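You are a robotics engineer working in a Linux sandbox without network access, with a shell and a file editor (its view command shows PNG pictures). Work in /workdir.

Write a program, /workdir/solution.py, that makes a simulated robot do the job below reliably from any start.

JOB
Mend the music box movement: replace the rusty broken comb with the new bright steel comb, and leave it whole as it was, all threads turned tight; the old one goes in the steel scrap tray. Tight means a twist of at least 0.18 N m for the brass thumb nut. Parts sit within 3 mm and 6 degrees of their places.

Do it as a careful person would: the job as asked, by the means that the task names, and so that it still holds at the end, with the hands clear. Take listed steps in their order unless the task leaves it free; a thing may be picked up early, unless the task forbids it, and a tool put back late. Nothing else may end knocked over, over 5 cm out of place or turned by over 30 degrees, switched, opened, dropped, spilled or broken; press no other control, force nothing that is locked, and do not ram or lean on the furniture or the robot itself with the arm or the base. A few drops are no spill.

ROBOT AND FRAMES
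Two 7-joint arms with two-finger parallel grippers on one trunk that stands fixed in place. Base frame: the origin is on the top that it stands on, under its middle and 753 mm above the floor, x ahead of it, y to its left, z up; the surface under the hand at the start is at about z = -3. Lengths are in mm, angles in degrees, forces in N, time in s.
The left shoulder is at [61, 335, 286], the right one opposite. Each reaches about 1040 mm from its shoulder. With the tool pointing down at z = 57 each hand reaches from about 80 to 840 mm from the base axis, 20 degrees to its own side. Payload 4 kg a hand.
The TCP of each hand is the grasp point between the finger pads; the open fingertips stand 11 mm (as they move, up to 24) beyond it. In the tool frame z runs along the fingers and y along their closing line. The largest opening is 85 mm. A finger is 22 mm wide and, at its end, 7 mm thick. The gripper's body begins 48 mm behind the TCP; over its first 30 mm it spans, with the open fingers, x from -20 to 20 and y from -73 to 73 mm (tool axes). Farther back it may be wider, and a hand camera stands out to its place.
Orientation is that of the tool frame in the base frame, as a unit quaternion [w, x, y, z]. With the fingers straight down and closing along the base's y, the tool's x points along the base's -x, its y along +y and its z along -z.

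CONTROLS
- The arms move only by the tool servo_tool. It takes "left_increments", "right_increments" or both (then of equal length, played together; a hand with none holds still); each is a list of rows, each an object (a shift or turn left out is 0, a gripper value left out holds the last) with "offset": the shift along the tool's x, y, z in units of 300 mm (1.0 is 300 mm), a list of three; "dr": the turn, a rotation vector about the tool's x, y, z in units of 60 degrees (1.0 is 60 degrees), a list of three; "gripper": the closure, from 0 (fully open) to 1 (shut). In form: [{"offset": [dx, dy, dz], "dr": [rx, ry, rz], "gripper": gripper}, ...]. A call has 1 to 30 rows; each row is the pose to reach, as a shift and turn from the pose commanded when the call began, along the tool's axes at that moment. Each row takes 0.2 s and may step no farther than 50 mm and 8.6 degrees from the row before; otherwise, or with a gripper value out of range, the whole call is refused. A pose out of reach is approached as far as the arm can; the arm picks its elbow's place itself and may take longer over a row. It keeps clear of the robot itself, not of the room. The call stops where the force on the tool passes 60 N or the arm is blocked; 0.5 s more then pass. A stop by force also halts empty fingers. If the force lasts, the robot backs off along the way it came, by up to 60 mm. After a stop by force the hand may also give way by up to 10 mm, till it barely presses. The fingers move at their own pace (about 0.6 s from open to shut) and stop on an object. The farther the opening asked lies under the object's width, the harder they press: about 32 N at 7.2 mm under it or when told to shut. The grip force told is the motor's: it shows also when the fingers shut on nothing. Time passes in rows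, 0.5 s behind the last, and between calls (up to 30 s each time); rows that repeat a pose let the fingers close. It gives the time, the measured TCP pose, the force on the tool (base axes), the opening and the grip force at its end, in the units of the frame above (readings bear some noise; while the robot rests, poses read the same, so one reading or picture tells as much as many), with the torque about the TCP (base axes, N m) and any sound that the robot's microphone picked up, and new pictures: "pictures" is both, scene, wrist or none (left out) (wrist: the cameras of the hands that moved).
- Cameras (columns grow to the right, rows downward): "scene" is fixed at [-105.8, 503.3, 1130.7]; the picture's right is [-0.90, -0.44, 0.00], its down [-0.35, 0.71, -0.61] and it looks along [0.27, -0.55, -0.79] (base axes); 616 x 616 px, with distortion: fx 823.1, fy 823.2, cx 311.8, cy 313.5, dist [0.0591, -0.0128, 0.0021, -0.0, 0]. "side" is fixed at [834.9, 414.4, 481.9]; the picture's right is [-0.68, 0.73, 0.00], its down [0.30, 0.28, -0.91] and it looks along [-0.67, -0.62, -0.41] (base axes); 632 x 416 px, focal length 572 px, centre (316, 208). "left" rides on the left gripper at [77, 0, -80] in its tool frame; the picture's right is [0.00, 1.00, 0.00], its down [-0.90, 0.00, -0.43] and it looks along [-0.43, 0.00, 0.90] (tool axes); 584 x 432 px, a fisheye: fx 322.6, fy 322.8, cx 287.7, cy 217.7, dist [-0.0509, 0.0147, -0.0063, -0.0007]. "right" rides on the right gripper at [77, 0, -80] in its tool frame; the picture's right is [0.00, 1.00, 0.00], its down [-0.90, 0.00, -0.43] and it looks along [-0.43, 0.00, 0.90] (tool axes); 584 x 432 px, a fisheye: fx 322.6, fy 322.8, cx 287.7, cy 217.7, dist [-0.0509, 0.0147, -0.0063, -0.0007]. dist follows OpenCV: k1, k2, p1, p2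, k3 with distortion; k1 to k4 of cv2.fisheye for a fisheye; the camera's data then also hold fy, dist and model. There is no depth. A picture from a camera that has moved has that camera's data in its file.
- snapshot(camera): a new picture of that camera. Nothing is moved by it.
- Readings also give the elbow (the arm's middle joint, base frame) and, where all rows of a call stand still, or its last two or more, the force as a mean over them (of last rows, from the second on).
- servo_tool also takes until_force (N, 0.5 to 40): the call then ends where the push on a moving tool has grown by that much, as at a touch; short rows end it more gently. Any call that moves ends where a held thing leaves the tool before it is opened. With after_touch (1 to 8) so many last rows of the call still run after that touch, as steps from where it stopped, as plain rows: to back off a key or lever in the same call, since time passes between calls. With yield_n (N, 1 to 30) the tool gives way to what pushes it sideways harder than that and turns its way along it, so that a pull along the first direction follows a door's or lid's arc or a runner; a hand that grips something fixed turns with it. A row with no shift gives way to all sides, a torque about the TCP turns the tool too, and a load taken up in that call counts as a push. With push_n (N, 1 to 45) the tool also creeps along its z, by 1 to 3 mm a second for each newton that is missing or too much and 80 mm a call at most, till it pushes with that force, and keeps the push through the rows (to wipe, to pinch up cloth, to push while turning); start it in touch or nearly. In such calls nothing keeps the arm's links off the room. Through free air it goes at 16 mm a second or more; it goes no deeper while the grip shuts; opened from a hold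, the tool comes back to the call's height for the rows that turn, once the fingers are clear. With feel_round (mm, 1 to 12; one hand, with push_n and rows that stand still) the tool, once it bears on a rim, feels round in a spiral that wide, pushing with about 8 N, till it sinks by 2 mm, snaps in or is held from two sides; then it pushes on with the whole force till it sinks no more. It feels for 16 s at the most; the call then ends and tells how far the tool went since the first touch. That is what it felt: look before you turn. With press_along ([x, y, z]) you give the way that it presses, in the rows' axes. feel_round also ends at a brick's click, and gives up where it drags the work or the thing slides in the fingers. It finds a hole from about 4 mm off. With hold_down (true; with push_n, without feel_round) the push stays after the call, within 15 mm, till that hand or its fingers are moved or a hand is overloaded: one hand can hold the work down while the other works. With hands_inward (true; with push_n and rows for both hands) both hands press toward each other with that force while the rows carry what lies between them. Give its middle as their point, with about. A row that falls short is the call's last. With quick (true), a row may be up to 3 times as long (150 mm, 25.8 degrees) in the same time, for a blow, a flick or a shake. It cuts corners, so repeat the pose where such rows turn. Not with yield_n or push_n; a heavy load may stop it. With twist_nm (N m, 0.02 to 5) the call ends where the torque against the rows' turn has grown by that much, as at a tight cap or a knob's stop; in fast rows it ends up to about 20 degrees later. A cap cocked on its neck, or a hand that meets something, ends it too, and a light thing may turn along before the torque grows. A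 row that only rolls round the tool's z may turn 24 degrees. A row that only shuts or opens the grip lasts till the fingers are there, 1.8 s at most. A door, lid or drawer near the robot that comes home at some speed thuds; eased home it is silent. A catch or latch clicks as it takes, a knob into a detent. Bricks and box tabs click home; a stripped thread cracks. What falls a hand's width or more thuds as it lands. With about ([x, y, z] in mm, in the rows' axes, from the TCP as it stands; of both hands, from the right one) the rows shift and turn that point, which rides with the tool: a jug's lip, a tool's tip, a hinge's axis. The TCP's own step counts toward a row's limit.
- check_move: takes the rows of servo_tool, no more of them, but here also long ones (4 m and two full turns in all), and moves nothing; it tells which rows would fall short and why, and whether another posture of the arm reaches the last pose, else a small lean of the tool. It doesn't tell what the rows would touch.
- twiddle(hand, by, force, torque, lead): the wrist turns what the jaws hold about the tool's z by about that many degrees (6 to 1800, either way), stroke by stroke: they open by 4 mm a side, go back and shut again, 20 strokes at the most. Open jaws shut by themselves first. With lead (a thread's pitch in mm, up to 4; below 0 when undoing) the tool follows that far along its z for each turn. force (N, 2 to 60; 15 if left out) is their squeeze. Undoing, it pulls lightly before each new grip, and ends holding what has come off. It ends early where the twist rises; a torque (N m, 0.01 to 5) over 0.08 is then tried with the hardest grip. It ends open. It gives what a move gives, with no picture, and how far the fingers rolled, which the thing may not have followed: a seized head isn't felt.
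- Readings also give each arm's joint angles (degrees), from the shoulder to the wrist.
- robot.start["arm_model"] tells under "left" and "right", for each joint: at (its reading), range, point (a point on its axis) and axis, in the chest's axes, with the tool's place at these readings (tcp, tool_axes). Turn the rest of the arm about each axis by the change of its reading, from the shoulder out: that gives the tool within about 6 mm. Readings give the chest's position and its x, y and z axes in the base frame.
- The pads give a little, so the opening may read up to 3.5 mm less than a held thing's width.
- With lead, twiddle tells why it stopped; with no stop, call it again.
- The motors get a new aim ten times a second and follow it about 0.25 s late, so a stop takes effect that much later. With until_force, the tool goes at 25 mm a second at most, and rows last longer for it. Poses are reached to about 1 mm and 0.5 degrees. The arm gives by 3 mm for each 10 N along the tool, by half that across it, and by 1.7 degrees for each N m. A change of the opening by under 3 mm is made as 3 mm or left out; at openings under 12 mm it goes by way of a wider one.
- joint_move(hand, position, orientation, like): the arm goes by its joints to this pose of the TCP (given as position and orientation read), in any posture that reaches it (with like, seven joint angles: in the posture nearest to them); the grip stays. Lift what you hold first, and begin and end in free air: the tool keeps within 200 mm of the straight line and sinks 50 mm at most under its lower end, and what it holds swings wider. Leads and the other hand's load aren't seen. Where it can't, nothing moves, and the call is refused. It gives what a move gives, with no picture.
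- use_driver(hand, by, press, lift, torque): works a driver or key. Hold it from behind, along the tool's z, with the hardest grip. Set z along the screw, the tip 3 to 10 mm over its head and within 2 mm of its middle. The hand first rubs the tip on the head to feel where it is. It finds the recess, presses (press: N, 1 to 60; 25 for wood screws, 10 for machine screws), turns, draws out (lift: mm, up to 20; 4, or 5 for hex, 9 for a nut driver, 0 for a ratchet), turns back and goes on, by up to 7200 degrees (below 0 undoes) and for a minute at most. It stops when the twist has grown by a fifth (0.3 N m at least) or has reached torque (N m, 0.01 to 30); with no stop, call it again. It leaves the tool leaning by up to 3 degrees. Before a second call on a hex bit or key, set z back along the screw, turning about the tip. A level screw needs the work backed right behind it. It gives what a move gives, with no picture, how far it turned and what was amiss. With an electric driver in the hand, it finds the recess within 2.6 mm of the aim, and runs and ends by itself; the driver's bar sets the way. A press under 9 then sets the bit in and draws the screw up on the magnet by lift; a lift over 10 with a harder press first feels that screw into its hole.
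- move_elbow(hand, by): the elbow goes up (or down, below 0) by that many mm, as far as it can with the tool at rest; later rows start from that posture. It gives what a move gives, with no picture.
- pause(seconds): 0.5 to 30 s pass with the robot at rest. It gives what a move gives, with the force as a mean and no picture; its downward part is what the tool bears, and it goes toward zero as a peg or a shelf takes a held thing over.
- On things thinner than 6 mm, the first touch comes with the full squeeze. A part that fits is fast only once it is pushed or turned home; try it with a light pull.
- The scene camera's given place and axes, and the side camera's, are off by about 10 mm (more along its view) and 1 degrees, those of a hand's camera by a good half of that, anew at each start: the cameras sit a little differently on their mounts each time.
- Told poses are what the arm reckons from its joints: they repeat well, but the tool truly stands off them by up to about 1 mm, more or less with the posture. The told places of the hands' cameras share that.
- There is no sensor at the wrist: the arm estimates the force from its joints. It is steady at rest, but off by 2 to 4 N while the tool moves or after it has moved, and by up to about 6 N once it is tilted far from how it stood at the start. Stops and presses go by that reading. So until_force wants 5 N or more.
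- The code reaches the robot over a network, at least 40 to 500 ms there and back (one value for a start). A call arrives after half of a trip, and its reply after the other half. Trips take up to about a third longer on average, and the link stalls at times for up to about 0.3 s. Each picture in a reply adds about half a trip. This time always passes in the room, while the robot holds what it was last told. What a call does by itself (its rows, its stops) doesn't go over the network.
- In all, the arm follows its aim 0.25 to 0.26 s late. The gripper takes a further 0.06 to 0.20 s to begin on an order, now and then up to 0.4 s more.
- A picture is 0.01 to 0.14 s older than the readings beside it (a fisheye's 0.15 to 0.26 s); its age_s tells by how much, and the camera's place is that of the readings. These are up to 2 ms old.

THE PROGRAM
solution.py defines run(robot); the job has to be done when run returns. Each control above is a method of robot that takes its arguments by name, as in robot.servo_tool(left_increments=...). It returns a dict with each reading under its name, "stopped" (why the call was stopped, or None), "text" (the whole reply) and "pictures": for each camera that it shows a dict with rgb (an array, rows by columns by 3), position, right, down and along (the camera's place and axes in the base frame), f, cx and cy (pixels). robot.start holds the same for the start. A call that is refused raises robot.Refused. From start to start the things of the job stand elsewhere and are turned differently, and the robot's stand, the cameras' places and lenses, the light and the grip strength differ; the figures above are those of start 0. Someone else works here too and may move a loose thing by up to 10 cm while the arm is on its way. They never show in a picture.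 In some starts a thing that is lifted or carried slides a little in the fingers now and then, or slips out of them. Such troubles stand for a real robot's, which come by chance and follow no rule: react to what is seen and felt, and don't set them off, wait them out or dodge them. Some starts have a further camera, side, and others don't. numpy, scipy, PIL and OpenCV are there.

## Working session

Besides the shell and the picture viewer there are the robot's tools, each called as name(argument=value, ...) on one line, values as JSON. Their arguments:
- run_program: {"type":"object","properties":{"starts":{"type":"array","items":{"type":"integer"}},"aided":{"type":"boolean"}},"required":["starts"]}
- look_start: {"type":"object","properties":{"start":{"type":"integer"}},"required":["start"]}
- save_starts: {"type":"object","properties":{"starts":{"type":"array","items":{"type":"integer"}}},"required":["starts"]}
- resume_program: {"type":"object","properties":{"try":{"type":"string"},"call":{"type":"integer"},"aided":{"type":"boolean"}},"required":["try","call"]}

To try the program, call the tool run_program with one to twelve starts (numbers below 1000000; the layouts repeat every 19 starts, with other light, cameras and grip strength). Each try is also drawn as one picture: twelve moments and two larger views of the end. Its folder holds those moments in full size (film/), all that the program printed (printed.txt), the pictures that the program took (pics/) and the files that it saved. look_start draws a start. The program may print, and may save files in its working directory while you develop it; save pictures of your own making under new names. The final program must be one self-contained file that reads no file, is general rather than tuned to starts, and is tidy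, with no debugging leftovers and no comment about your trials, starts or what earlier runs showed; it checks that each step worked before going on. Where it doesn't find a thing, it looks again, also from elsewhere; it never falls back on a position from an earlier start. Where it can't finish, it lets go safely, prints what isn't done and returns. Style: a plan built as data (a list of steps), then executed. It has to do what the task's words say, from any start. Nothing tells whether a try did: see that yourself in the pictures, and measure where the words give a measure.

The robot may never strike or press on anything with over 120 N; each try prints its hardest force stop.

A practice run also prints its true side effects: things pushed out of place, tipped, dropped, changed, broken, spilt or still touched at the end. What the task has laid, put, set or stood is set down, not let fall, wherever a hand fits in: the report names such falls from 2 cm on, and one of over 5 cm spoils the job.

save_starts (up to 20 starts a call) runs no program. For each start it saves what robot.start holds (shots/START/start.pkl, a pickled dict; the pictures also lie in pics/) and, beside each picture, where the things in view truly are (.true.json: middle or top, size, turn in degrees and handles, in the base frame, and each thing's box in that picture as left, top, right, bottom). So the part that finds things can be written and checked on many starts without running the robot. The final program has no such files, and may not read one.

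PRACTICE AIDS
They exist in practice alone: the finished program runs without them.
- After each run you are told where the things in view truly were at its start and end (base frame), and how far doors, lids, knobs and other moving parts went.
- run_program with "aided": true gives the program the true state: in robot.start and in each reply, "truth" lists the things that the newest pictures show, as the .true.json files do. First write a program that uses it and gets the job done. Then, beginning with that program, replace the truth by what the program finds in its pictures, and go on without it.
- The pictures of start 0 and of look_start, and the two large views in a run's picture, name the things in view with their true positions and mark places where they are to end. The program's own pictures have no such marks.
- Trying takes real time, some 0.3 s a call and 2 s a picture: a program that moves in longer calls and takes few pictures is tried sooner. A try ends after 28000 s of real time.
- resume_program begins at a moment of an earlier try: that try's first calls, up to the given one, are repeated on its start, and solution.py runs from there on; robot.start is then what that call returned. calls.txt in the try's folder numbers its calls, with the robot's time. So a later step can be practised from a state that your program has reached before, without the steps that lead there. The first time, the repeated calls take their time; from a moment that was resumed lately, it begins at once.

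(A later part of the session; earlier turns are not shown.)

```bash
cd /workdir && for s in 0 1 4 6 9 11 14 16; do echo "== $s"; grep -E '\] [a-z].*' runs/011_start$s/log.txt | grep -v 'music\[' | grep -v 'as much as was\|as much as w\|changed by as m' | sed -E 's/ e \[[^]]*\]//' | awk '{$1=$1};1' | cut -c1-260; done
```

```text
== 0
1.0 l move [445.8 112.3 330.6] 0.0 [-0.1 -0.1 0. ] F [ 0.1 -1.5 -1.5] Tz -0.08 w 85.2 0.0 J [ 6 22 -35 79 12 83 140]
2.4 l move [329.5 90.5 339.7] 0.0 [ 0. -0.2 0. ] F [ 0.4 -1.8 -0.8] Tz -0.01 w 85.2 0.2 J [ 9 10 -39 92 6 80 132]
3.2 r move [ 498.6 -367.6 330.1] 0.0 [-0.1 -0.1 0. ] F [ 0.4 -0.3 -0.9] Tz -0.11 w 85.2 0.1 J [ 36 26 65 82 -23 86 -152]
5.8 r move [ 329.7 -293.8 340.1] 0.0 [-0.2 -0.5 0. ] F [-0.1 0.9 -1.2] Tz 0.03 w 85.2 0.0 J [ 105 20 124 107 -17 85 -158]
8.7 l posture [339.7 430.1 350.2] 89.9 [ 0.1 0.1 -0. ] F [ 0. -2.1 0. ] Tz -0.12 w 85.2 0.0 J [-26 -2 -6 100 0 82 110]
23.4 r posture [270.2 -90.1 289.6] -0.2 [-0.1 11.9 0. ] F [ 0.8 2.3 -0.5] Tz 0.03 w 85.2 0.1 J [ -9 21 -67 99 10 79 119]
25.9 r move [263.2 -35.8 130.5] -9.9 [ 4.2 24.8 -0. ] F [ 0.1 1.4 -0.8] Tz 0.2 w 85.2 0.1 J [ 5 44 -54 105 14 58 108]
29.7 r move [233.4 -30. 125.6] -100.1 [ 0.2 0.1 -0. ] F [-0.6 0. -0.3] Tz 0.0 w 85.2 0.2 J [ 45 22 -19 120 11 40 9]
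32.8 r move [233.1 -30.1 125.5] 169.9 [-0.1 -0.1 0. ] F [-0.3 -0.3 -1.1] Tz -0.06 w 85.2 0.0 J [ 63 21 4 120 -2 39 -68]
35.0 r move [233. -30.4 125.8] 114.9 [ 0.1 -0.1 0. ] F [1.1 0.4 0.1] Tz 0.04 w 37.6 0.0 J [ 74 21 18 121 -10 39 -114]
36.9 r move [232.8 -29.4 91.4] 115.1 [ 0.1 -0.1 0. ] F [ 0. 0.4 -1.2] Tz 0.02 w 37.6 0.1 J [ 72 25 16 123 -13 33 -112]
38.0 r grip [232.9 -29.4 91.3] 115.0 [ 0.2 -0.1 0. ] F [ 0.4 0.5 -0.8] Tz 0.07 w 26.4 32.6 J [ 72 25 16 123 -13 33 -112]
42.2 r roll [232.9 -30.6 92. ] 30.1 [ 0.1 -0.2 0. ] F [-0.7 -3.3 -0.7] Tz -0.05 w 26.4 31.6 J [ 12 61 -85 121 67 72 82]
43.2 r grip [232.8 -29.6 91.9] 30.1 [ 0.1 -0.2 0. ] F [-0.7 0.3 -1.3] Tz 0.03 w 36.0 0.1 J [ 12 61 -85 121 67 72 82]
47.4 r roll [232.5 -30.1 92.3] 114.9 [ 0.1 -0.1 0. ] F [-0.8 0.8 0.1] Tz -0.01 w 36.0 0.0 J [109 45 75 124 -55 57 -66]
48.6 r grip [233.1 -29.9 92.3] 115.0 [ 0.1 -0.1 0. ] F [ 0.1 0.9 -0.3] Tz -0.02 w 26.0 18.6 J [109 45 75 124 -55 57 -66]
52.6 r roll [233.3 -30.9 92. ] 30.1 [ 0.1 -0.2 0. ] F [-1.2 -2. -3.3] Tz 0.03 w 24.8 18.0 J [ 14 49 -72 121 59 58 90]
54.2 r grip [233.5 -30.8 92. ] 30.0 [ 0.1 -0.2 0. ] F [ 0.3 0.1 -0.6] Tz -0.05 w 36.0 0.0 J [ 14 49 -72 121 59 58 90]
58.5 r roll [233. -30. 93.5] 114.7 [ 0.2 -0.3 0. ] F [-0.6 -0.4 -0.6] Tz 0.02 w 36.4 0.0 J [107 41 70 124 -52 52 -70]
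59.7 r grip [233. -29.5 93.3] 114.7 [ 0. 0.3 -0. ] F [ 0.4 -0.2 0.4] Tz 0.0 w 25.6 18.2 J [106 41 70 124 -52 53 -70]
63.7 r roll [232.7 -30.6 93.1] 30.1 [ 0.1 -0.1 0. ] F [-0.7 -2.2 -5.1] Tz 0.0 w 24.8 18.2 J [ 13 53 -77 121 62 62 88]
65.7 r grip [232.8 -30.5 93.1] 30.3 [ 0.1 -0.1 0. ] F [-0.6 -0.4 -1. ] Tz -0.01 w 36.0 0.0 J [ 13 53 -77 121 62 62 88]
70.6 r roll [232.9 -30.1 93.9] 115.1 [-0. 0.2 0. ] F [ 0.5 0.5 -1.1] Tz 0.12 w 36.0 0.0 J [109 46 77 124 -56 59 -65]
71.8 r grip [232.1 -30.3 93.2] 115.2 [ 0. 0.3 -0. ] F [-0.3 1.2 0. ] Tz 0.06 w 25.6 17.6 J [109 46 77 124 -56 58 -65]
75.7 r roll [233.1 -30.7 93.3] 30.1 [ 0.1 -0.2 0. ] F [-1.8 -1.7 -1.7] Tz 0.12 w 24.8 18.8 J [ 14 50 -74 121 59 59 90]
76.9 r grip [232.2 -30.7 94.5] 30.0 [ 0.1 -0.2 0. ] F [-0.1 0.1 -1.3] Tz 0.09 w 36.0 0.1 J [ 14 50 -74 121 59 59 90]
81.2 r roll [232.3 -29.7 95.2] 114.7 [ 0.1 -0.1 0. ] F [ 1. 0.6 -0.2] Tz 0.04 w 36.0 0.0 J [108 42 72 124 -53 54 -69]
82.4 r grip [233.2 -30.3 94.2] 114.7 [ 0.2 -0.1 0. ] F [ 3. 1.8 -1.4] Tz 0.06 w 25.6 17.8 J [108 42 72 124 -53 54 -69]
86.6 r roll [232.8 -31.3 94.1] 30.2 [0. 0. 0.] F [-0.3 -2.6 -3.6] Tz -0.06 w 24.8 17.9 J [ 13 52 -76 121 61 62 88]
88.5 r grip [232.9 -31.2 94.1] 30.5 [ 0.1 0. -0. ] F [ 1.1 0.2 -0.4] Tz -0.03 w 36.0 0.0 J [ 13 52 -76 121 61 62 89]
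92.7 r roll [232.2 -29.9 95.6] 115.0 [-0. -0.3 0. ] F [ 0.3 1.6 -0.9] Tz 0.01 w 36.0 0.2 J [110 46 77 124 -55 58 -66]
93.9 r grip [232.5 -30. 95.2] 115.2 [-0.1 -0.1 0. ] F [ 0.4 1.3 -0.9] Tz 0.04 w 25.6 17.9 J [110 46 77 124 -55 58 -66]
97.8 r roll [233.4 -30.8 95.2] 30.1 [ 0.1 -0.1 0. ] F [-1. -0.3 -1.1] Tz -0.06 w 24.8 18.1 J [ 12 55 -79 121 63 65 86]
98.9 r grip [232.6 -31. 96.1] 30.1 [ 0.1 -0.1 0. ] F [ 0.4 1.3 -0.7] Tz -0.08 w 36.0 0.1 J [ 12 54 -80 121 63 64 86]
103.2 r roll [232.2 -29.7 96.2] 114.7 [ 0.2 0. -0. ] F [ 0.9 0.5 -0.4] Tz 0.01 w 36.4 0.0 J [109 44 75 124 -54 57 -68]
104.4 r grip [233. -30.7 95.9] 115.3 [ 0.1 0.1 -0. ] F [ 1. 0.1 -1. ] Tz 0.1 w 25.6 17.7 J [108 44 75 124 -54 56 -67]
108.5 r roll [232.9 -31.7 95.5] 30.2 [ 0.1 -0.1 0. ] F [-0.7 -1.6 -1.3] Tz -0.08 w 24.8 18.3 J [ 12 53 -77 121 61 62 88]
109.7 r grip [232.4 -30.9 96.7] 30.2 [ 0.1 -0.1 0. ] F [-0.1 -0.2 -0.9] Tz -0.06 w 36.0 0.0 J [ 13 52 -77 121 61 62 88]
114.0 r roll [233. -30.3 96.8] 114.7 [ 0.1 -0.2 0. ] F [ 0.7 0.1 -0.4] Tz 0.0 w 36.0 0.1 J [108 43 73 124 -53 55 -69]
115.2 r grip [233.1 -30.4 96.4] 115.1 [-0.1 0.1 0. ] F [0.5 0.7 0.7] Tz 0.03 w 25.6 18.0 J [108 43 73 124 -52 55 -69]
119.1 r roll [232.9 -31.1 98.6] 30.3 [ 0.1 -0.1 0. ] F [-1. -1.9 -1.2] Tz 0.01 w 24.8 18.4 J [ 12 55 -81 121 63 66 86]
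120.1 r pull [233.1 -31. 99.8] 30.3 [ 0.1 -0.1 0. ] F [-1.7 -1.4 -2.7] Tz 0.01 w 24.8 18.4 J [ 12 55 -81 121 62 66 86]
122.5 r pull [232.8 -30.5 125.8] 29.9 [ 0.3 -0.1 0. ] F [ 0. 0.6 -1. ] Tz -0.1 w 21.2 0.1 J [ 10 52 -84 119 58 68 89] stopped in row 7 (right hand): the held thing left the tool; the commanded pose is now the measured one
127.4 r move [238.6 152.3 125.1] -133.0 [ 0.2 0.2 -0. ] F [ 0.7 1.2 -1.2] Tz 0.03 w 21.2 0.0 J [ 47 44 -38 87 30 60 -46]
129.4 r move [240.6 216.9 124.9] 169.9 [-0.1 0.1 0. ] F [ 1.2 0.5 -1.1] Tz 0.15 w 21.2 0.0 J [ 60 48 -23 72 19 64 -94]
130.6 r move [240.9 217.1 39.7] 169.8 [-0.1 0.1 0. ] F [ 0.3 0.4 -0.8] Tz 0.02 w 21.2 0.0 J [ 61 54 -20 76 20 54 -96]
135.0 r grip [241.4 216.9 28.5] 169.8 [-0.1 0.1 0. ] F [ 0.7 0.1 -0.7] Tz 0.14 w 40.0 0.1 J [ 61 55 -20 76 20 52 -96]
135.9 r move [240.9 215.9 63.8] 169.8 [-0.1 0.1 0. ] F [-0.6 0.8 -1.7] Tz 0.07 w 40.0 0.0 J [ 61 52 -20 76 19 56 -95]
137.1 r move [240.5 216.3 124.9] 170.4 [ 0.2 -0. 0. ] F [ 0.4 0.3 -1.4] Tz -0.01 w 64.0 0.0 J [ 61 47 -21 73 17 63 -93]
139.2 r move [232.8 -30.6 115.2] 170.2 [ 0.3 -0. 0. ] F [ 0.6 0. -1.2] Tz -0.02 w 64.0 0.1 J [ 41 24 -25 121 16 38 -86]
140.9 r move [232.9 -31. 78.1] 170.2 [ 0.1 0.1 -0. ] F [ 0.4 0.9 -0.1] Tz 0.06 w 64.0 0.1 J [ 44 29 -21 123 20 31 -89]
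141.7 r settle [233.2 -29.7 78.9] 170.2 [ 0.2 -0. 0. ] F [-0.7 0.7 -0.7] Tz -0.04 w 64.0 0.0 J [ 44 29 -21 123 20 31 -89]
142.5 r settle [232.2 -30.5 77.6] 170.2 [ 0.2 -0. 0. ] F [-0.1 0.4 -0.3] Tz 0.0 w 64.0 0.1 J [ 44 29 -21 123 20 31 -89]
143.3 r settle [232.6 -31.2 78.5] 170.2 [ 0.2 -0. 0. ] F [ 0.6 1.2 -1.2] Tz -0.01 w 64.0 0.1 J [ 44 29 -21 123 20 31 -89]
145.2 r grip [232.8 -31. 78.5] 170.2 [ 0.1 -0. 0. ] F [ 0.4 0.8 -0.9] Tz 0.0 w 50.1 31.4 J [ 44 29 -21 123 20 31 -89]
146.5 r pull [232.9 -31. 82.9] 170.2 [ 0.2 -0. 0. ] F [-0.5 -0.1 -1.9] Tz 0.0 w 50.1 31.6 J [ 43 28 -22 123 19 32 -89]
147.7 r pull [232.8 -31.3 90.9] 170.2 [ 0.1 -0. 0. ] F [ 0.3 -0.2 -1.3] Tz -0.01 w 50.1 31.6 J [ 43 27 -22 122 18 34 -88]
149.9 r pull [233. -30.1 113.6] 170.2 [ 0.2 -0. 0. ] F [ 0. 0.2 -2.4] Tz 0.01 w 50.1 31.8 J [ 41 24 -24 121 16 38 -86]
150.9 r move [232.5 -30.8 128.2] 170.2 [ 0.2 -0. 0. ] F [-0.1 0.8 -1.7] Tz -0.03 w 50.1 32.3 J [ 40 23 -25 120 14 40 -84]
153.0 r move [363.1 194.7 124.6] 170.4 [0. 0. 0.] F [-0.1 0.1 -1.7] Tz 0.0 w 50.1 31.7 J [ 50 51 -22 64 18 68 -81]
154.2 r move [363.6 196.7 36.9] 170.4 [ 0.2 -0. 0. ] F [ 0. -0.3 -1.7] Tz 0.07 w 50.1 31.6 J [ 51 58 -20 68 20 57 -82]
158.2 r grip [363.5 196.1 27.4] 170.4 [ 0.1 -0. 0. ] F [ 0.4 0.6 -1.1] Tz 0.08 w 64.0 0.2 J [ 51 58 -19 68 20 56 -82]
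159.2 r move [363.6 195.4 63.1] 170.4 [ 0.2 -0. 0. ] F [ 0.5 1.2 -1.2] Tz -0.04 w 64.0 0.0 J [ 51 55 -20 68 19 60 -81]
161.3 r move [364.3 195.3 144.5] 169.9 [-0.1 -0.3 0. ] F [ 0.3 0.6 -1.9] Tz 0.06 w 64.0 0.0 J [ 51 50 -20 62 16 70 -80]
164.6 r move [278.6 -99.9 229.7] -120.3 [ 0.1 -0.1 0. ] F [ 1. 0.6 -1.2] Tz 0.05 w 64.0 0.0 J [ -5 15 -61 114 15 60 -3]
167.5 r move [ 327. -399.7 340. ] -90.2 [ 0.1 -0.2 0. ] F [-0.2 0.8 -0.9] Tz -0.01 w 64.0 0.0 J [-38 -4 -20 104 -2 80 107]
170.5 l move [299.8 120.2 300.2] 30.1 [ 0.1 -0.2 0. ] F [-1.3 -0.6 0.9] Tz 0.14 w 85.2 0.2 J [ 7 4 -37 104 3 72 106]
172.8 l posture [262.4 -35.1 224.9] -9.9 [ 1.8 10. -0. ] F [-0.6 -0.7 1.4] Tz 0.03 w 85.2 0.0 J [ 21 36 -56 91 21 74 110]
174.0 l move [262.3 -35.1 129.6] -10.1 [ 4.3 24.9 -0. ] F [ 0.5 -0.6 0.6] Tz 0.05 w 85.2 0.0 J [ 20 52 -54 89 20 72 115]
178.6 l move [232.1 -30.1 125.1] 80.0 [ 0.2 0.1 -0. ] F [ 0.9 -1.4 0.9] Tz 0.05 w 85.2 0.1 J [ 48 28 -22 110 14 45 22]
181.6 l move [232.6 -30.3 124.9] 170.4 [-0.1 0.1 0. ] F [-1.3 -1.5 0. ] Tz 0.09 w 85.2 0.0 J [ 66 26 2 111 -2 43 -53]
186.5 l move [232.6 -29.8 115.4] 6.2 [ 0. -0.2 0. ] F [ 0.5 -1.3 0.6] Tz -0.02 w 66.4 0.0 J [ 36 34 -42 110 31 47 80]
187.5 l move [232.2 -30.6 115.2] -10.1 [-0.1 -0.2 0. ] F [ 1. -1.3 0.8] Tz 0.1 w 66.4 0.1 J [ 33 36 -46 110 34 48 93]
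189.3 l move [232.1 -30.1 66. ] -10.0 [-0. -0.2 0. ] F [ 0. -0.3 1.3] Tz 0.11 w 66.4 0.1 J [ 37 40 -41 113 40 41 88]
190.1 l settle [232.6 -30.9 65.9] -10.0 [-0.1 -0.2 0. ] F [-0.5 -0.5 0.5] Tz 0.04 w 66.4 0.1 J [ 37 40 -41 113 40 41 88]
190.9 l settle [233.5 -30.1 65.8] -9.9 [-0.1 -0.2 0. ] F [-0.7 -0.8 0.5] Tz 0.01 w 66.4 0.0 J [ 37 40 -41 113 40 41 88]
191.8 l settle [232.5 -30.8 65.9] -10.0 [-0.1 -0.2 0. ] F [-0.3 -1. 0.3] Tz -0.1 w 66.4 0.2 J [ 37 40 -41 113 40 41 88]
193.3 l grip [232.5 -30.9 66.4] -9.8 [-0.1 -0.2 0. ] F [ 1. -3.6 1.1] Tz -0.04 w 52.0 31.4 J [ 37 40 -41 113 40 41 88]
194.5 l pull [232. -30.3 69.4] -9.8 [-0. -0.1 0. ] F [-0.6 -2.4 -1.2] Tz -0.08 w 52.0 30.8 J [ 36 40 -41 113 40 42 88]
195.7 l pull [232.3 -30.3 77.5] -9.8 [-0. -0.1 0. ] F [-0.2 -0.1 -2.7] Tz 0.01 w 52.0 31.3 J [ 36 39 -42 113 39 43 89]
196.9 l pull [232.4 -30.9 86.1] -9.6 [-0. -0.1 0. ] F [-0.4 -0.2 -1.9] Tz -0.01 w 52.0 31.3 J [ 35 38 -43 112 38 44 90]
199.6 l pull [232.1 -30.2 114. ] -9.8 [-0. -0.1 0. ] F [ 1.2 -2. -1.8] Tz -0.04 w 52.0 31.5 J [ 33 36 -46 110 34 48 92]
200.6 l move [232.3 -30.4 129.4] -9.8 [-0. -0.1 0. ] F [ 0.7 -1.9 -1.6] Tz 0.12 w 52.0 30.7 J [ 32 34 -48 109 33 51 94]
202.4 l move [ 196.6 -216.9 128.3] -9.8 [-0. -0.1 0. ] F [-1.5 -1.8 -2. ] Tz -0.1 w 52.0 31.4 J [ 55 51 -42 75 35 67 90]
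204.5 l move [ 196.7 -217. 42.1] -9.8 [-0. -0.1 0. ] F [ 0. -1. -1.3] Tz -0.06 w 52.0 31.1 J [ 56 57 -39 79 39 57 87]
208.0 l grip [ 197. -217. 32.3] -9.8 [-0. -0.1 0. ] F [-0.3 -1.5 1.6] Tz 0.1 w 60.5 0.2 J [ 56 58 -38 79 39 56 86]
209.6 l move [ 196.7 -217.4 71.2] -9.8 [-0.1 -0.1 0. ] F [ 0. -2.7 -0.4] Tz 0.15 w 60.5 0.1 J [ 56 55 -40 78 37 60 88]
211.0 l move [ 196.8 -216.7 150.7] -9.8 [-0.1 -0.1 0. ] F [ 0.3 -0.7 -1. ] Tz -0.02 w 60.5 0.0 J [ 55 49 -43 73 33 70 91]
212.6 l move [261.5 -35.8 128.6] -10.1 [ 4.2 24.8 -0. ] F [ 0. -1.7 -0.3] Tz -0.04 w 85.2 0.0 J [ 20 52 -54 89 20 72 115]
216.4 l move [233.6 -30.1 124.1] 79.7 [-0.2 0.3 0. ] F [ 0.9 -1.1 -0.2] Tz 0.13 w 85.2 0.1 J [ 48 28 -22 110 14 44 22]
219.5 l move [233.3 -30. 123. ] 169.9 [-0.2 0.4 0. ] F [-0.4 -1.5 0.5] Tz -0.03 w 85.2 0.0 J [ 65 26 2 111 -2 43 -52]
224.0 l move [233.3 -30.5 104.2] 79.9 [29.6 -4.8 0. ] F [ 0.9 -1. -0.1] Tz 0.11 w 85.2 0.1 J [ 65 47 -16 86 22 79 12]
228.2 l move [233. -30.5 104.1] -10.5 [ -5.4 -29.3 0. ] F [ 1.5 -1.6 -0.3] Tz 0.26 w 85.2 0.1 J [ 68 31 -24 126 70 44 42]
230.1 l move [233.2 -31.2 109.7] -10.3 [-0. -0.1 0. ] F [-0.5 -1.6 0. ] Tz 0.0 w 85.2 0.1 J [ 30 39 -51 110 40 50 88]
232.7 l move [281.7 99.7 229.3] 59.7 [-0.3 0.2 0. ] F [ 0.7 -3.1 0.1] Tz -0.01 w 85.2 0.1 J [ 5 11 -47 113 9 59 64]
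235.4 l move [342.9 429.4 349.4] 89.6 [ 0. 0.2 -0. ] F [-0.6 -1.5 -0.3] Tz -0.12 w 85.2 0.0 J [-30 -1 -10 100 0 82 110]
238.5 r move [ 298. -120.6 298.9] -90.2 [-0.1 -0.2 0. ] F [ 1.6 0.6 -0.9] Tz 0.04 w 64.0 0.1 J [-11 7 -57 104 6 72 42]
241.8 r posture [262.7 -35.7 225.1] -99.7 [-0.1 0.1 0. ] F [ 0.2 0.1 -1.7] Tz 0.0 w 64.0 0.0 J [ 30 15 -31 108 9 60 16]
244.5 r move [286.5 113.1 124.8] -177.3 [-0.3 0.1 0. ] F [ 0.1 1.4 -1.2] Tz -0.08 w 68.0 0.0 J [ 58 37 -8 91 6 53 -65]
245.5 r move [286.3 112.5 59.5] -177.0 [-0.2 0.1 0. ] F [ 0. 1. -0.4] Tz 0.08 w 68.0 0.0 J [ 58 43 -7 94 7 44 -66]
247.1 r move [286.6 113. 27.4] -177.0 [-0.1 -0. 0. ] F [-0.5 1.2 -0.2] Tz 0.05 w 68.0 0.0 J [ 59 46 -7 95 8 39 -66]
248.6 r grip [286.4 112.8 27. ] -177.0 [-0.2 -0. 0. ] F [-0.7 0.8 0.1] Tz 0.07 w 52.0 31.4 J [ 59 46 -6 95 8 39 -66]
250.3 r move [286.1 112.6 125.5] -177.0 [-0.2 -0. 0. ] F [ 0.4 1.2 -2.7] Tz -0.15 w 52.0 31.3 J [ 58 36 -8 91 6 53 -65]
255.1 r move [235.1 -24.6 124.8] -17.7 [ 0.1 0.1 -0. ] F [ 0.1 -0.4 -1.5] Tz 0.01 w 52.0 31.5 J [ 21 33 -55 118 36 48 65]
255.9 r move [232.6 -30.9 125.4] -10.1 [ 0.2 0.1 -0. ] F [ 0.7 0.1 -2.2] Tz -0.02 w 52.0 31.5 J [ 19 33 -57 119 38 48 71]
256.9 r move [232.3 -30.8 113. ] -10.1 [ 0.1 0.1 -0. ] F [ 0.7 0.2 -1.6] Tz 0.16 w 52.0 31.6 J [ 21 34 -55 120 40 46 70]
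257.9 r move [232.1 -30.5 103.5] -10.1 [ 0.1 -0. 0. ] F [-0.1 1.7 -0.8] Tz 0.08 w 52.0 32.0 J [ 22 35 -54 121 41 44 68]
258.7 r settle [233. -29.7 102.5] -10.2 [ 0.1 0.1 -0. ] F [ 1.2 2.3 -1.2] Tz -0.01 w 52.0 32.0 J [ 22 35 -54 121 41 45 68]
259.5 r settle [233.1 -28.9 104. ] -10.1 [ 0.1 0.1 -0. ] F [ 0.5 0.8 -1.5] Tz -0.09 w 52.0 32.1 J [ 22 35 -54 120 41 45 68]
260.4 r settle [232.6 -29.1 104.1] -10.1 [ 0.1 0.1 -0. ] F [ 0.4 0.7 -2.1] Tz -0.07 w 52.0 32.2 J [ 22 35 -54 120 41 45 68]
268.8 r feel [232.9 -29.3 66.8] -9.3 [ 0.2 -0. 0. ] F [ 0.7 -0.2 -0.1] Tz 0.09 w 52.0 31.7 J [ 26 39 -48 123 48 39 64] the right tool went since the first touch: [0.2, 0.0, -17.2] | stopped in row 3 (right hand): it sank and bears again, or is held from two si
271.0 r grip [232.9 -29.3 66.7] -9.3 [ 0.2 -0. 0. ] F [ 0.6 0.2 -0.7] Tz 0.1 w 64.4 0.1 J [ 26 39 -48 123 48 39 64]
272.4 r move [232.3 -30.8 125.3] -9.9 [ 0.3 -0.1 0. ] F [-0.1 1.1 -0.1] Tz -0.11 w 64.4 0.1 J [ 19 33 -57 120 38 48 71]
277.2 r move [351.2 175.2 124.8] -170.9 [-0.2 0.1 0. ] F [ 0.9 0.4 -1.4] Tz -0.04 w 67.2 0.1 J [ 56 47 -8 70 6 64 -55]
278.2 r move [362.6 196.3 124.8] 172.9 [ 0. 0.1 -0. ] F [-0.2 1.1 -1.5] Tz 0.0 w 67.2 0.0 J [ 58 50 -4 64 3 66 -69]
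279.3 r move [363. 196.2 59.9] 173.0 [ 0. 0.1 -0. ] F [-0.3 0.8 -1.1] Tz 0.02 w 67.2 0.1 J [ 58 54 -3 68 3 58 -69]
280.9 r move [362.9 196. 27.6] 173.0 [ 0. 0.1 -0. ] F [-0.6 0.4 -0.5] Tz 0.16 w 67.2 0.0 J [ 58 56 -3 69 3 55 -69]
282.6 r grip [362.9 195.8 27.7] 173.0 [ 0.1 0.2 -0. ] F [-0.4 -0.2 -0.2] Tz 0.14 w 50.1 32.2 J [ 58 56 -3 69 3 55 -69]
284.2 r move [362.9 195.8 125.5] 173.0 [ 0.1 0.2 -0. ] F [-0.6 0.2 -2.3] Tz -0.02 w 50.1 32.5 J [ 58 49 -4 64 3 66 -69]
287.2 r move [233.1 -29.9 124.8] 169.8 [-0.1 -0.1 0. ] F [ 0.1 1. -1.8] Tz -0.05 w 50.1 31.5 J [ 56 21 -5 120 3 39 -73]
288.0 r move [233.4 -30.1 113.2] 169.8 [-0.1 -0.1 0. ] F [ 0.5 1. -2.2] Tz 0.1 w 50.1 31.4 J [ 56 22 -4 121 3 37 -73]
289.0 r move [232.4 -30. 102.9] 169.8 [-0.1 -0.1 0. ] F [ 0. 0.9 -0.6] Tz 0.08 w 50.1 31.2 J [ 57 24 -4 122 3 35 -74]
290.6 r settle [231. -29.6 103.6] 169.8 [-0.1 -0.1 0. ] F [-0.3 -0.2 -1.8] Tz -0.02 w 50.1 31.7 J [ 57 24 -4 122 3 35 -74]
291.4 r settle [230.8 -28.6 103.2] 169.8 [-0. -0.1 0. ] F [ 0.2 0.3 -2.1] Tz 0.03 w 50.1 32.3 J [ 57 24 -4 122 3 35 -74]
< truncated lines 126-1377 >
...-15 66 15 58 -82]
147.2 r grip [359.7 205.7 31.4] 167.7 [ 0. 0.1 -0. ] F [-1.3 -0.1 2. ] Tz -0.18 w 64.0 0.0 J [ 54 58 -15 66 15 57 -82]
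148.1 r move [359.2 205.3 67.1] 167.7 [ 0. 0.1 -0. ] F [-1.6 1.7 -0.6] Tz -0.02 w 64.0 0.0 J [ 54 55 -15 65 14 61 -82]
149.7 r move [357.6 205.7 146.9] 168.3 [-0. -0.5 0. ] F [-1.8 0.7 -1.4] Tz -0.08 w 64.0 0.1 J [ 54 50 -15 61 13 71 -80]
152.2 r move [ 279.2 -100.2 230.2] -119.7 [ 0. -0.3 0. ] F [-0.1 0.7 0.2] Tz -0.1 w 64.0 0.1 J [ -1 13 -56 114 12 60 0]
155.2 r move [ 329.2 -399.9 341.4] -90.0 [-0.2 -0.4 0. ] F [-0.9 2.3 0.1] Tz -0.1 w 64.0 0.0 J [-32 -4 -16 104 -1 80 107]
157.7 l move [299.9 119.3 298.9] 29.8 [ 0.1 -0.1 0. ] F [ 0.2 1. -1. ] Tz -0.05 w 85.2 0.0 J [ 4 5 -41 104 4 72 105]
159.7 l posture [249.1 -21.2 226.7] -12.0 [ 2.4 9.8 -0. ] F [1.7 0.9 0.6] Tz -0.07 w 85.2 0.0 J [ 21 32 -54 94 18 72 113]
161.0 l move [248.6 -21.6 131.4] -12.0 [ 5.4 24.6 -0. ] F [ 0.3 0.3 -0.7] Tz -0.07 w 85.2 0.1 J [ 21 49 -51 92 17 70 118]
164.9 l move [219.4 -14.9 127.3] 78.0 [-0. -0.2 0. ] F [ 0.5 0.2 -0.2] Tz 0.06 w 85.2 0.1 J [ 50 26 -20 114 13 43 24]
168.1 l move [219.6 -14.5 126.8] 168.1 [-0.1 0. 0. ] F [ 1.7 -0.8 -0.6] Tz 0.05 w 85.2 0.0 J [ 67 24 3 115 -2 42 -51]
173.1 l move [219.7 -15.3 117.3] 4.2 [-0. 0.1 0. ] F [ 0.3 -0.4 -0.2] Tz -0.03 w 66.4 0.1 J [ 36 31 -40 114 28 45 83]
174.2 l move [220.1 -14.4 116.8] -12.3 [-0.1 0.1 0. ] F [-0.5 1. -0.4] Tz 0.01 w 66.4 0.0 J [ 33 33 -45 114 32 46 96]
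176.1 l move [219.3 -14.9 67.7] -12.1 [ 0. 0.2 -0. ] F [ 1.6 0.2 -0.1] Tz -0.09 w 66.4 0.0 J [ 38 38 -39 117 38 39 90]
177.0 l settle [220.3 -15.3 68.1] -12.1 [-0.1 0.1 0. ] F [ 0.8 0.2 -1.4] Tz -0.05 w 66.4 0.1 J [ 38 38 -39 116 38 39 91]
177.9 l settle [220. -13.8 67.9] -12.1 [-0.1 0.1 0. ] F [ 1.4 0. -0.8] Tz 0.03 w 66.4 0.0 J [ 38 38 -39 117 38 38 90]
178.8 l settle [220.1 -15.4 67.9] -12.1 [-0.1 0.1 0. ] F [ 1.3 0.6 -0.6] Tz 0.12 w 66.4 0.0 J [ 38 38 -39 116 38 39 91]
180.6 l grip [219.9 -15.3 67.8] -11.9 [ 0.1 0.1 -0. ] F [ 1.1 0.9 -0.9] Tz 0.09 w 52.0 34.7 J [ 38 38 -39 116 38 39 90]
181.9 l pull [219.9 -15.5 71.8] -11.9 [ 0. 0.1 -0. ] F [ 1.4 -0.3 -2.5] Tz -0.08 w 52.0 34.9 J [ 37 38 -40 116 37 39 91]
183.2 l pull [219.9 -15.2 80.8] -11.9 [ 0. 0.2 -0. ] F [ 2.2 0.9 -2.9] Tz 0.05 w 52.0 34.4 J [ 36 37 -41 116 36 41 92]
184.5 l pull [219.8 -15.1 87.9] -11.9 [ 0. 0.1 -0. ] F [ 0.6 0.9 -3.6] Tz -0.14 w 52.0 34.4 J [ 36 36 -42 115 35 42 93]
187.2 l pull [219.6 -15.3 116.2] -11.9 [ 0. 0.1 -0. ] F [ 1.3 0.4 -3.6] Tz -0.02 w 52.0 34.4 J [ 33 33 -45 114 32 46 96]
188.4 l move [220.1 -15.5 131.4] -11.9 [ 0. 0.2 -0. ] F [ 0.6 0.9 -2.6] Tz -0.01 w 52.0 34.5 J [ 32 32 -46 112 30 49 97]
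190.8 l move [ 176.8 -199.5 131.3] -12.1 [ 0. 0.1 -0. ] F [ 0.7 2.4 -2.7] Tz -0.09 w 52.0 34.4 J [ 56 48 -40 80 32 64 91]
193.2 l move [ 177.9 -199.9 43.1] -11.9 [ 0. 0.2 -0. ] F [ 1.1 0.6 -2.7] Tz 0.02 w 52.0 35.1 J [ 58 54 -36 84 36 54 88]
196.9 l grip [ 177.7 -200. 32.8] -11.9 [ 0.1 0.1 -0. ] F [-0.1 -0.6 -0.4] Tz 0.02 w 60.0 0.0 J [ 58 55 -36 84 37 53 87]
198.1 l move [ 177.8 -200.5 73. ] -11.9 [ 0. 0.1 -0. ] F [ 1.1 1.7 -1.8] Tz 0.09 w 60.0 0.1 J [ 57 52 -38 83 35 58 89]
200.3 l move [ 177.4 -200.2 151.9] -11.9 [ 0.1 0.1 -0. ] F [ 0.7 0.8 -0.5] Tz -0.07 w 60.0 0.1 J [ 56 46 -41 78 31 67 92]
202.1 l move [248.3 -20.5 130.6] -12.2 [ 4.9 24.2 -0. ] F [ 0. -0.5 -1.8] Tz -0.17 w 85.2 0.0 J [ 20 49 -52 93 18 69 118]
206.3 l move [220. -14.6 125.7] 77.8 [-0.5 -0.1 0. ] F [ 1.3 -1.1 -0.6] Tz 0.09 w 85.2 0.1 J [ 50 26 -20 114 13 42 24]
209.4 l move [219.9 -14.8 125. ] 168.1 [-0.4 -0.2 0. ] F [ 1. -0.4 -1.4] Tz -0.02 w 85.2 0.0 J [ 67 24 3 115 -2 41 -51]
213.4 l move [219.8 -15.2 105.8] 77.8 [29.1 -6.4 0. ] F [ 0.5 -0.5 -1. ] Tz 0.17 w 85.2 0.1 J [ 67 44 -13 91 21 76 12]
217.8 l move [219.1 -15.5 105.4] -12.1 [ -6.3 -29.3 0. ] F [ 1.2 1.5 -0.1] Tz 0.09 w 85.2 0.0 J [ 73 28 -21 129 71 42 40]
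219.7 l move [219.9 -15. 110. ] -12.3 [-0. -0.5 0. ] F [1.5 1.8 0.1] Tz 0.01 w 85.2 0.0 J [ 30 36 -51 114 39 48 89]
222.6 l move [279.9 100.4 228.5] 60.0 [-0.1 -0.2 0. ] F [-0.7 0.2 -1.4] Tz 0.09 w 85.2 0.0 J [ 7 11 -45 114 9 58 64]
225.1 l move [339.2 431.7 347.7] 90.0 [-0.2 -0.1 0. ] F [-0.2 -0.5 -0.4] Tz -0.02 w 85.2 0.1 J [-29 -2 -8 101 -1 81 111]
228.1 r move [ 300.5 -120.3 299.8] -90.2 [-0.3 -0.5 0. ] F [-0.7 0.7 -0.6] Tz 0.05 w 64.0 0.1 J [ -4 6 -49 104 5 72 43]
230.8 r posture [249.9 -21.2 227.2] -102.0 [-0.1 0.2 0. ] F [-0.7 -1.9 0. ] Tz -0.06 w 64.0 0.1 J [ 34 15 -30 107 8 60 11]
233.7 r move [244.9 185.9 126.6] -17.9 [-0.2 0.1 0. ] F [-1.8 -1.4 0.5] Tz -0.06 w 68.0 0.0 J [ 49 49 -42 78 34 66 67]
234.8 r move [244.5 185.5 62.5] -18.1 [-0.1 -0.1 0. ] F [0. 1.3 0.7] Tz -0.29 w 68.0 0.1 J [ 50 54 -39 82 37 58 65]
237.3 r move [244.5 185.7 28.9] -18.1 [-0.1 -0.1 0. ] F [-0.1 0.8 2.6] Tz -0.17 w 68.0 0.1 J [ 50 56 -37 83 39 54 63]
238.9 r grip [243.7 186.2 29.3] -18.1 [-0.3 0.1 0. ] F [0. 2. 1.6] Tz -0.21 w 52.0 34.8 J [ 50 57 -37 83 39 54 63]
240.6 r move [244. 185.5 127.3] -18.1 [-0.1 0. 0. ] F [-0.1 0.6 -2.6] Tz -0.01 w 52.0 35.0 J [ 49 49 -42 79 33 65 67]
242.9 r move [219.7 -15.5 126.6] -11.9 [-0. -0.1 0. ] F [ 0.5 1.6 -0.7] Tz -0.01 w 52.0 34.3 J [ 27 30 -49 118 32 46 73]
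243.8 r move [219.8 -14.8 115.4] -11.9 [-0. -0.1 0. ] F [-0.5 -0.4 0.4] Tz 0.11 w 52.0 34.4 J [ 29 31 -48 119 33 44 71]
245.0 r move [219.9 -14.7 104.2] -11.9 [-0.1 0. 0. ] F [-1.4 -0.1 1.3] Tz -0.11 w 52.0 34.5 J [ 30 32 -46 119 35 42 70]
245.9 r settle [220. -16.4 104.6] -11.9 [-0. -0.1 0. ] F [-1.6 0.3 1.6] Tz -0.13 w 52.0 34.6 J [ 30 32 -46 120 35 42 70]
246.7 r settle [220. -14.6 104.2] -12.0 [-0. -0.1 0. ] F [-1.3 -0.8 -0.2] Tz -0.19 w 52.0 35.0 J [ 30 32 -46 119 35 42 70]
247.6 r settle [219.2 -15.8 105. ] -11.9 [-0. -0.1 0. ] F [-1.1 0.2 -1.8] Tz 0.04 w 52.0 34.6 J [ 30 32 -46 120 35 42 70]
260.5 r feel [216. -17.3 70.8] -11.5 [-0.4 -1. 0. ] F [-1.1 -1.1 2.5] Tz -0.14 w 52.0 35.0 J [ 35 35 -40 122 41 37 64] the right tool went since the first touch: [-3.7, -1.4, -16.8] | stopped in row 3 (right hand): it sank and bears again, or is held from two 
263.0 r grip [216.1 -17. 70.7] -11.5 [-0.4 -1. 0. ] F [-0.2 -1. 2. ] Tz -0.22 w 64.0 0.1 J [ 35 35 -40 122 41 37 64]
264.2 r move [219.3 -15.1 127.6] -11.9 [-0.1 -0.2 0. ] F [ 1.3 0.4 -1.4] Tz -0.14 w 64.0 0.1 J [ 28 30 -49 118 32 46 72]
266.8 r move [357.7 205.8 127.4] -11.0 [-0.1 0. 0. ] F [-1.3 -0.8 0.7] Tz -0.14 w 67.2 0.1 J [ 44 57 -42 61 36 74 88]
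267.8 r move [358.4 206.4 62.7] -11.1 [0. 0. 0.] F [-1.4 0.9 0.7] Tz -0.12 w 67.2 0.2 J [ 44 61 -40 65 38 66 86]
269.6 r move [357.7 206.3 29.9] -11.0 [-0.1 0. 0. ] F [-1. -0.8 1.6] Tz -0.14 w 67.2 0.0 J [ 44 63 -39 66 39 63 85]
271.4 r grip [357.8 206.3 30.3] -11.1 [0. 0. 0.] F [-0.9 -0.7 1.7] Tz -0.14 w 50.0 34.6 J [ 44 63 -39 66 39 63 85]
273.1 r move [357.5 205.9 127.1] -11.0 [-0.1 0. 0. ] F [-0.9 0.6 -0.2] Tz -0.22 w 50.0 34.7 J [ 44 56 -41 61 35 74 88]
275.6 r move [219.7 -16.1 126.5] -12.2 [-0.1 0. 0. ] F [-0.6 -0.1 0.8] Tz 0.12 w 50.0 35.0 J [ 27 30 -49 118 32 46 73]
276.5 r move [219.4 -14.7 115.2] -12.2 [-0.1 0. 0. ] F [-0.6 -0.4 1.1] Tz -0.18 w 50.0 34.7 J [ 29 31 -47 119 33 44 71]
277.7 r move [220.1 -14.9 105.4] -12.2 [0. 0. 0.] F [-0.8 1.4 -0.2] Tz -0.18 w 50.0 34.8 J [ 30 32 -46 119 35 42 70]
278.6 r settle [216.7 -17.9 105.5] -12.2 [-0.1 0. 0. ] F [0.4 2.4 0. ] Tz -0.22 w 50.0 34.8 J [ 30 32 -46 120 34 42 70]
279.5 r settle [216.5 -18. 105.3] -12.2 [-0.1 0. 0. ] F [-0.1 2. 0.1] Tz -0.22 w 50.0 34.6 J [ 30 32 -46 120 34 42 70]
284.7 r grip [216.1 -18.6 81.1] -12.0 [0. 0. 0.] F [0.1 0.4 0.6] Tz -0.18 w 62.0 0.1 J [ 32 34 -43 122 38 38 66]
286.0 r move [220. -15.5 127.4] -11.9 [ 0.1 -0. 0. ] F [-0.6 0. -1.6] Tz -0.14 w 62.0 0.1 J [ 27 30 -49 118 32 46 73]
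290.9 r move [328.6 84.9 127.4] -172.3 [-0. 0.1 0. ] F [-1.2 0.3 -0.4] Tz -0.01 w 42.8 0.0 J [ 55 36 -3 92 2 53 -51]
291.8 r move [333.4 90.2 127.6] 179.8 [0. 0. 0.] F [-0.8 -0.5 0.4] Tz -0.2 w 42.8 0.0 J [ 56 36 0 90 0 53 -57]
292.9 r move [334.2 89.9 62.7] 179.9 [0. 0. 0.] F [-1.8 0.2 -0.4] Tz 0.22 w 42.8 0.0 J [ 56 42 0 94 0 44 -57]
294.5 r move [333.6 89.3 33.1] 179.9 [ 0. 0.1 -0. ] F [ 0.3 0.1 -0.5] Tz -0.2 w 42.8 0.1 J [ 56 45 0 95 0 40 -57]
296.3 r grip [333.6 89.3 33.4] 179.9 [0. 0. 0.] F [ 0. 0.1 -0.3] Tz -0.21 w 26.4 34.8 J [ 56 45 0 95 0 40 -57]
298.0 r move [333.7 89.7 127.4] 179.9 [0. 0. 0.] F [-1.3 0.7 -2.2] Tz -0.2 w 26.4 35.0 J [ 56 36 0 90 0 53 -57]
299.7 r move [219.2 -15.4 127.7] 168.1 [ 0.4 -0.3 0. ] F [ 0. 0. -1.3] Tz -0.18 w 26.4 35.3 J [ 65 21 2 120 -1 39 -74]
300.6 r move [219.4 -15.3 118.9] 168.1 [ 0.2 -0. 0. ] F [-1.6 0.2 1.9] Tz -0.07 w 26.4 34.6 J [ 64 22 2 120 -1 38 -73]
301.8 r move [219.4 -15.1 108.4] 168.1 [ 0.3 -0.1 0. ] F [-1.3 -0.4 1.4] Tz -0.02 w 26.4 35.0 J [ 64 23 2 121 -1 36 -73]
302.7 r settle [215.7 -18.1 108.8] 168.1 [ 0.3 -0.1 0. ] F [-0.2 0.3 -0.6] Tz 0.02 w 26.4 35.2 J [ 65 23 2 121 -1 36 -74]
303.6 r settle [216.5 -16.9 108.7] 168.1 [ 0.3 -0.1 0. ] F [ 0. -0.3 0.2] Tz -0.17 w 26.4 34.7 J [ 65 23 2 121 -1 36 -74]
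304.5 r settle [215.6 -18.1 108.6] 168.1 [ 0.3 -0.1 0. ] F [0.4 0.3 0.1] Tz -0.06 w 26.4 34.7 J [ 65 23 2 122 -1 35 -74]
308.1 r grip [215.7 -18. 99.1] 168.1 [ 0.2 -0. 0. ] F [-1. -1.2 2.3] Tz 0.18 w 36.0 0.0 J [ 65 24 2 122 -2 34 -74]
312.8 r move [215.8 -16.9 99.4] -32.8 [ 0.1 -0.1 0. ] F [-1. -0.4 -0.7] Tz -0.1 w 36.0 0.0 J [ 33 31 -42 121 33 40 50]
314.9 r move [215.5 -17.1 99. ] 23.0 [ 0.1 0. -0. ] F [-1.4 -0.2 -0.5] Tz -0.21 w 36.0 0.0 J [ 24 38 -57 120 45 47 94]
316.0 r grip [215.7 -17.3 99.1] 23.0 [-0.1 -0. 0. ] F [-0.8 -0.8 -0.8] Tz -0.14 w 24.8 16.8 J [ 24 38 -57 120 45 47 94]
319.9 r roll [214.7 -17.8 98.1] 122.8 [ 0.2 0. -0. ] F [ 0. -2.3 -0.5] Tz -0.07 w 24.8 20.1 J [112 43 74 124 -53 56 -64]
321.2 r grip [215.9 -17.7 98.4] 122.8 [ 0.2 0. -0. ] F [-0.3 0.3 -1.4] Tz 0.01 w 36.0 0.0 J [112 43 74 123 -53 56 -64]
325.5 r roll [215.8 -17.5 98.9] 23.2 [ 0. -0.1 0. ] F [-0.5 0.5 0. ] Tz -0.18 w 36.0 0.1 J [ 18 48 -72 120 56 57 82]
326.8 r grip [215.5 -17.7 98.6] 23.1 [-0.2 -0. 0. ] F [-0.3 -0.2 -0.3] Tz -0.15 w 26.0 21.0 J [ 18 48 -71 120 56 57 82]
330.6 r roll [214.9 -17.7 96.7] 122.8 [-0.1 -0.1 0. ] F [-1.1 -2.8 0.4] Tz 0.05 w 25.2 16.3 J [112 44 75 124 -54 57 -64]
331.7 r grip [215.3 -16.6 97.8] 122.8 [-0.1 -0.1 0. ] F [-0.2 0. 0.5] Tz -0.11 w 36.0 0.1 J [112 44 75 123 -53 57 -64]
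336.0 r roll [216.6 -16.9 97.5] 23.1 [ 0.3 0.1 -0. ] F [-1.6 0.2 0.2] Tz 0.03 w 36.0 0.1 J [ 16 53 -77 120 61 62 78]
337.2 r grip [216.1 -17. 98.1] 23.0 [-0.1 -0.1 0. ] F [-0.8 1. 0.6] Tz -0.16 w 26.4 19.9 J [ 17 52 -77 120 60 63 78]
341.0 r roll [215.3 -17.6 96.2] 122.8 [-0.3 0. 0. ] F [-1.8 -1.9 -0.6] Tz -0.11 w 25.2 20.1 J [111 43 73 123 -52 55 -65]
342.1 r grip [215.5 -16.7 97.1] 123.0 [-0.1 -0.2 0. ] F [ 0.8 -0.1 -0.2] Tz -0.25 w 36.0 0.1 J [112 43 73 123 -52 55 -65]
346.5 r roll [216. -17.2 97.3] 23.1 [-0.1 -0.2 0. ] F [-0.4 1.2 0.4] Tz -0.28 w 36.0 0.0 J [ 17 52 -76 120 60 62 79]
347.8 r grip [215.9 -17.3 97.2] 23.0 [-0.1 -0.2 0. ] F [-0.2 1.1 1.4] Tz -0.06 w 26.4 20.5 J [ 17 52 -76 120 60 62 78]
351.7 r roll [215.3 -17.7 95.4] 122.8 [0. 0. 0.] F [-2.1 -1.7 -0.8] Tz -0.16 w 25.6 18.1 J [112 44 74 124 -53 56 -64]
352.8 r grip [216. -16.9 96.7] 122.8 [-0.2 -0. 0. ] F [-1.1 0.6 0.4] Tz -0.04 w 35.6 0.0 J [112 44 74 123 -53 56 -64]
357.0 r roll [216.4 -17.2 96.4] 23.3 [ 0.2 0. -0. ] F [-0.8 0.1 0. ] Tz 0.0 w 35.6 0.1 J [ 17 50 -74 120 59 59 81]
358.2 r grip [216.2 -17.4 96.2] 23.0 [ 0.1 0. -0. ] F [-0.3 0.7 1. ] Tz 0.09 w 26.8 20.6 J [ 17 50 -74 120 58 59 80]
362.0 r roll [215.5 -17.6 94.7] 123.0 [-0.1 0.1 0. ] F [-1.7 -1.1 0.8] Tz -0.03 w 26.4 20.5 J [110 42 70 123 -51 53 -66]
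363.1 r grip [215.6 -17.5 96.1] 123.0 [-0.1 0.1 0. ] F [-1.4 1.6 0.4] Tz -0.02 w 36.4 0.0 J [110 42 70 123 -51 53 -66]
367.3 r roll [215.8 -16.9 96. ] 23.3 [-0. 0.2 0. ] F [-0.6 -0.3 -1.9] Tz -0.03 w 36.4 0.1 J [ 17 52 -75 120 60 61 80]
368.6 r grip [215.9 -17.7 95.2] 23.1 [-0.2 -0. 0. ] F [-1.1 -0.6 -0.8] Tz -0.04 w 26.8 20.6 J [ 17 51 -75 120 60 61 79]
372.4 r roll [214.6 -16.9 93.7] 122.8 [0. 0. 0.] F [-3.7 -0.5 0.8] Tz -0.21 w 26.8 20.0 J [111 42 71 124 -52 54 -65]
373.7 r grip [215.5 -17.5 95.1] 122.8 [0. 0. 0.] F [-1.5 1.1 -0.9] Tz -0.04 w 36.0 0.0 J [111 42 71 124 -52 54 -66]
378.1 r roll [216.3 -17.2 94.6] 23.2 [ 0.1 -0.1 0. ] F [-1.2 -0.8 1.2] Tz 0.0 w 36.0 0.0 J [ 18 49 -73 120 58 58 81]
379.4 r grip [215.9 -16.8 94.6] 23.0 [ 0.1 0.1 -0. ] F [0.5 1.5 0.7] Tz -0.02 w 26.4 20.3 J [ 18 50 -73 120 58 58 81]
383.2 r roll [214.7 -17.6 93.2] 122.9 [0. 0. 0.] F [ 1. 0.2 -0.4] Tz -0.15 w 24.8 20.5 J [111 43 72 124 -53 55 -64]
384.3 r grip [216.3 -17.1 94.2] 122.9 [ 0.1 -0.1 0. ] F [-0.1 1.1 -0.5] Tz -0.2 w 36.0 0.0 J [111 43 72 124 -53 55 -64]
388.6 r roll [215.4 -17.4 94.1] 23.0 [ 0.1 0. -0. ] F [-0.3 -0.2 -1.3] Tz -0.32 w 36.0 0.1 J [ 18 49 -72 120 58 57 81]
389.6 r grip [215.4 -17.3 94.3] 22.8 [-0.1 -0. 0. ] F [0.1 0.4 0. ] Tz -0.18 w 26.4 20.1 J [ 18 49 -72 120 58 58 81]
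395.1 r roll [215.2 -17.4 92.5] 122.8 [ 0.1 -0.1 0. ] F [-3.1 -3. -0.6] Tz -0.07 w 25.2 20.2 J [112 44 74 124 -54 56 -63]
396.2 r grip [215.2 -17.4 93.5] 122.8 [0. 0. 0.] F [-2.2 -1.2 -1. ] Tz -0.22 w 36.0 0.0 J [112 44 74 124 -54 56 -64]
400.2 r roll [215.4 -17.5 93.9] 23.1 [-0.1 -0.1 0. ] F [-0.6 0.1 0. ] Tz -0.12 w 36.0 0.1 J [ 19 47 -69 120 56 55 83]
401.5 r grip [215.4 -17.8 93.8] 23.0 [-0.2 -0.2 0. ] F [0.5 0.1 1.2] Tz -0.12 w 26.4 35.0 J [ 19 47 -69 120 56 56 83]
402.8 r roll [215.4 -17.8 93.8] 15.1 [-0.2 -0.1 0. ] F [-1. 0. -1.2] Tz -0.15 w 26.4 34.5 J [ 20 46 -68 120 55 54 76]
404.0 r roll [215.4 -17.7 93.7] 7.0 [-0.2 -0.1 0. ] F [0.3 0.5 0. ] Tz -0.14 w 26.4 34.4 J [ 20 44 -66 120 53 52 70]
405.3 r roll [215.4 -17.7 93.7] -1.0 [-0.2 -0.1 0. ] F [0.1 1.9 0.7] Tz -0.16 w 26.4 34.9 J [ 21 43 -64 120 52 51 63]
406.6 r roll [215.4 -17.7 93.7] -8.9 [-0.2 -0.1 0. ] F [0. 0.8 0.7] Tz -0.37 w 26.4 34.9 J [ 22 42 -62 120 50 50 57]
407.9 r roll [215.4 -17.7 93.7] -16.9 [-0.2 -0.1 0. ] F [-1.1 -0.1 0.3] Tz -0.15 w 26.4 34.8 J [ 23 40 -60 120 49 48 50]
409.2 r roll [215.4 -17.7 93.6] -24.8 [-0.2 0. 0. ] F [ 0.6 -0.5 0.1] Tz 0.0 w 26.4 35.3 J [ 24 39 -58 120 47 47 44]
410.5 r roll [215.4 -17.7 93.6] -33.0 [-0.2 0.1 0. ] F [-0.3 0.5 -0.7] Tz 0.11 w 26.4 35.0 J [ 25 38 -56 120 45 46 38]
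411.8 r roll [215.4 -17.7 93.6] -40.6 [-0.2 0.1 0. ] F [-0.1 -0.4 0.8] Tz 0.16 w 26.4 34.9 J [ 26 38 -54 120 44 45 31]
413.0 r roll [215.4 -17.7 93.6] -48.4 [-0.2 0.1 0. ] F [-1.3 -0.6 2. ] Tz 0.05 w 26.4 34.8 J [ 27 36 -52 121 43 44 25]
414.3 r roll [215.3 -17.7 93.5] -56.3 [-0.1 0.1 0. ] F [0. 0.6 1.6] Tz 0.02 w 26.4 34.9 J [ 28 36 -50 121 41 43 19]
416.4 r roll [215.4 -17.5 92.8] -64.7 [-0.2 0.1 0. ] F [ 0.4 1.2 -4.3] Tz 0.05 w 26.8 34.6 J [ 29 35 -48 121 39 42 12]
417.7 r roll [215.6 -17.7 92.7] -72.9 [-0.1 0.1 0. ] F [-1.1 0.4 -1.4] Tz -0.12 w 26.8 35.7 J [ 31 34 -45 121 37 41 6]
419.7 r grip [215.5 -17.8 93.5] -72.9 [-0.2 0.1 0. ] F [-0.5 0.6 0.8] Tz -0.07 w 40.4 0.1 J [ 30 34 -46 121 37 41 6]
420.6 r move [215.9 -17.3 133.6] -72.9 [0. 0. 0.] F [-1.5 -0.3 -0.8] Tz 0.01 w 40.4 0.1 J [ 26 29 -51 118 31 47 12]
```

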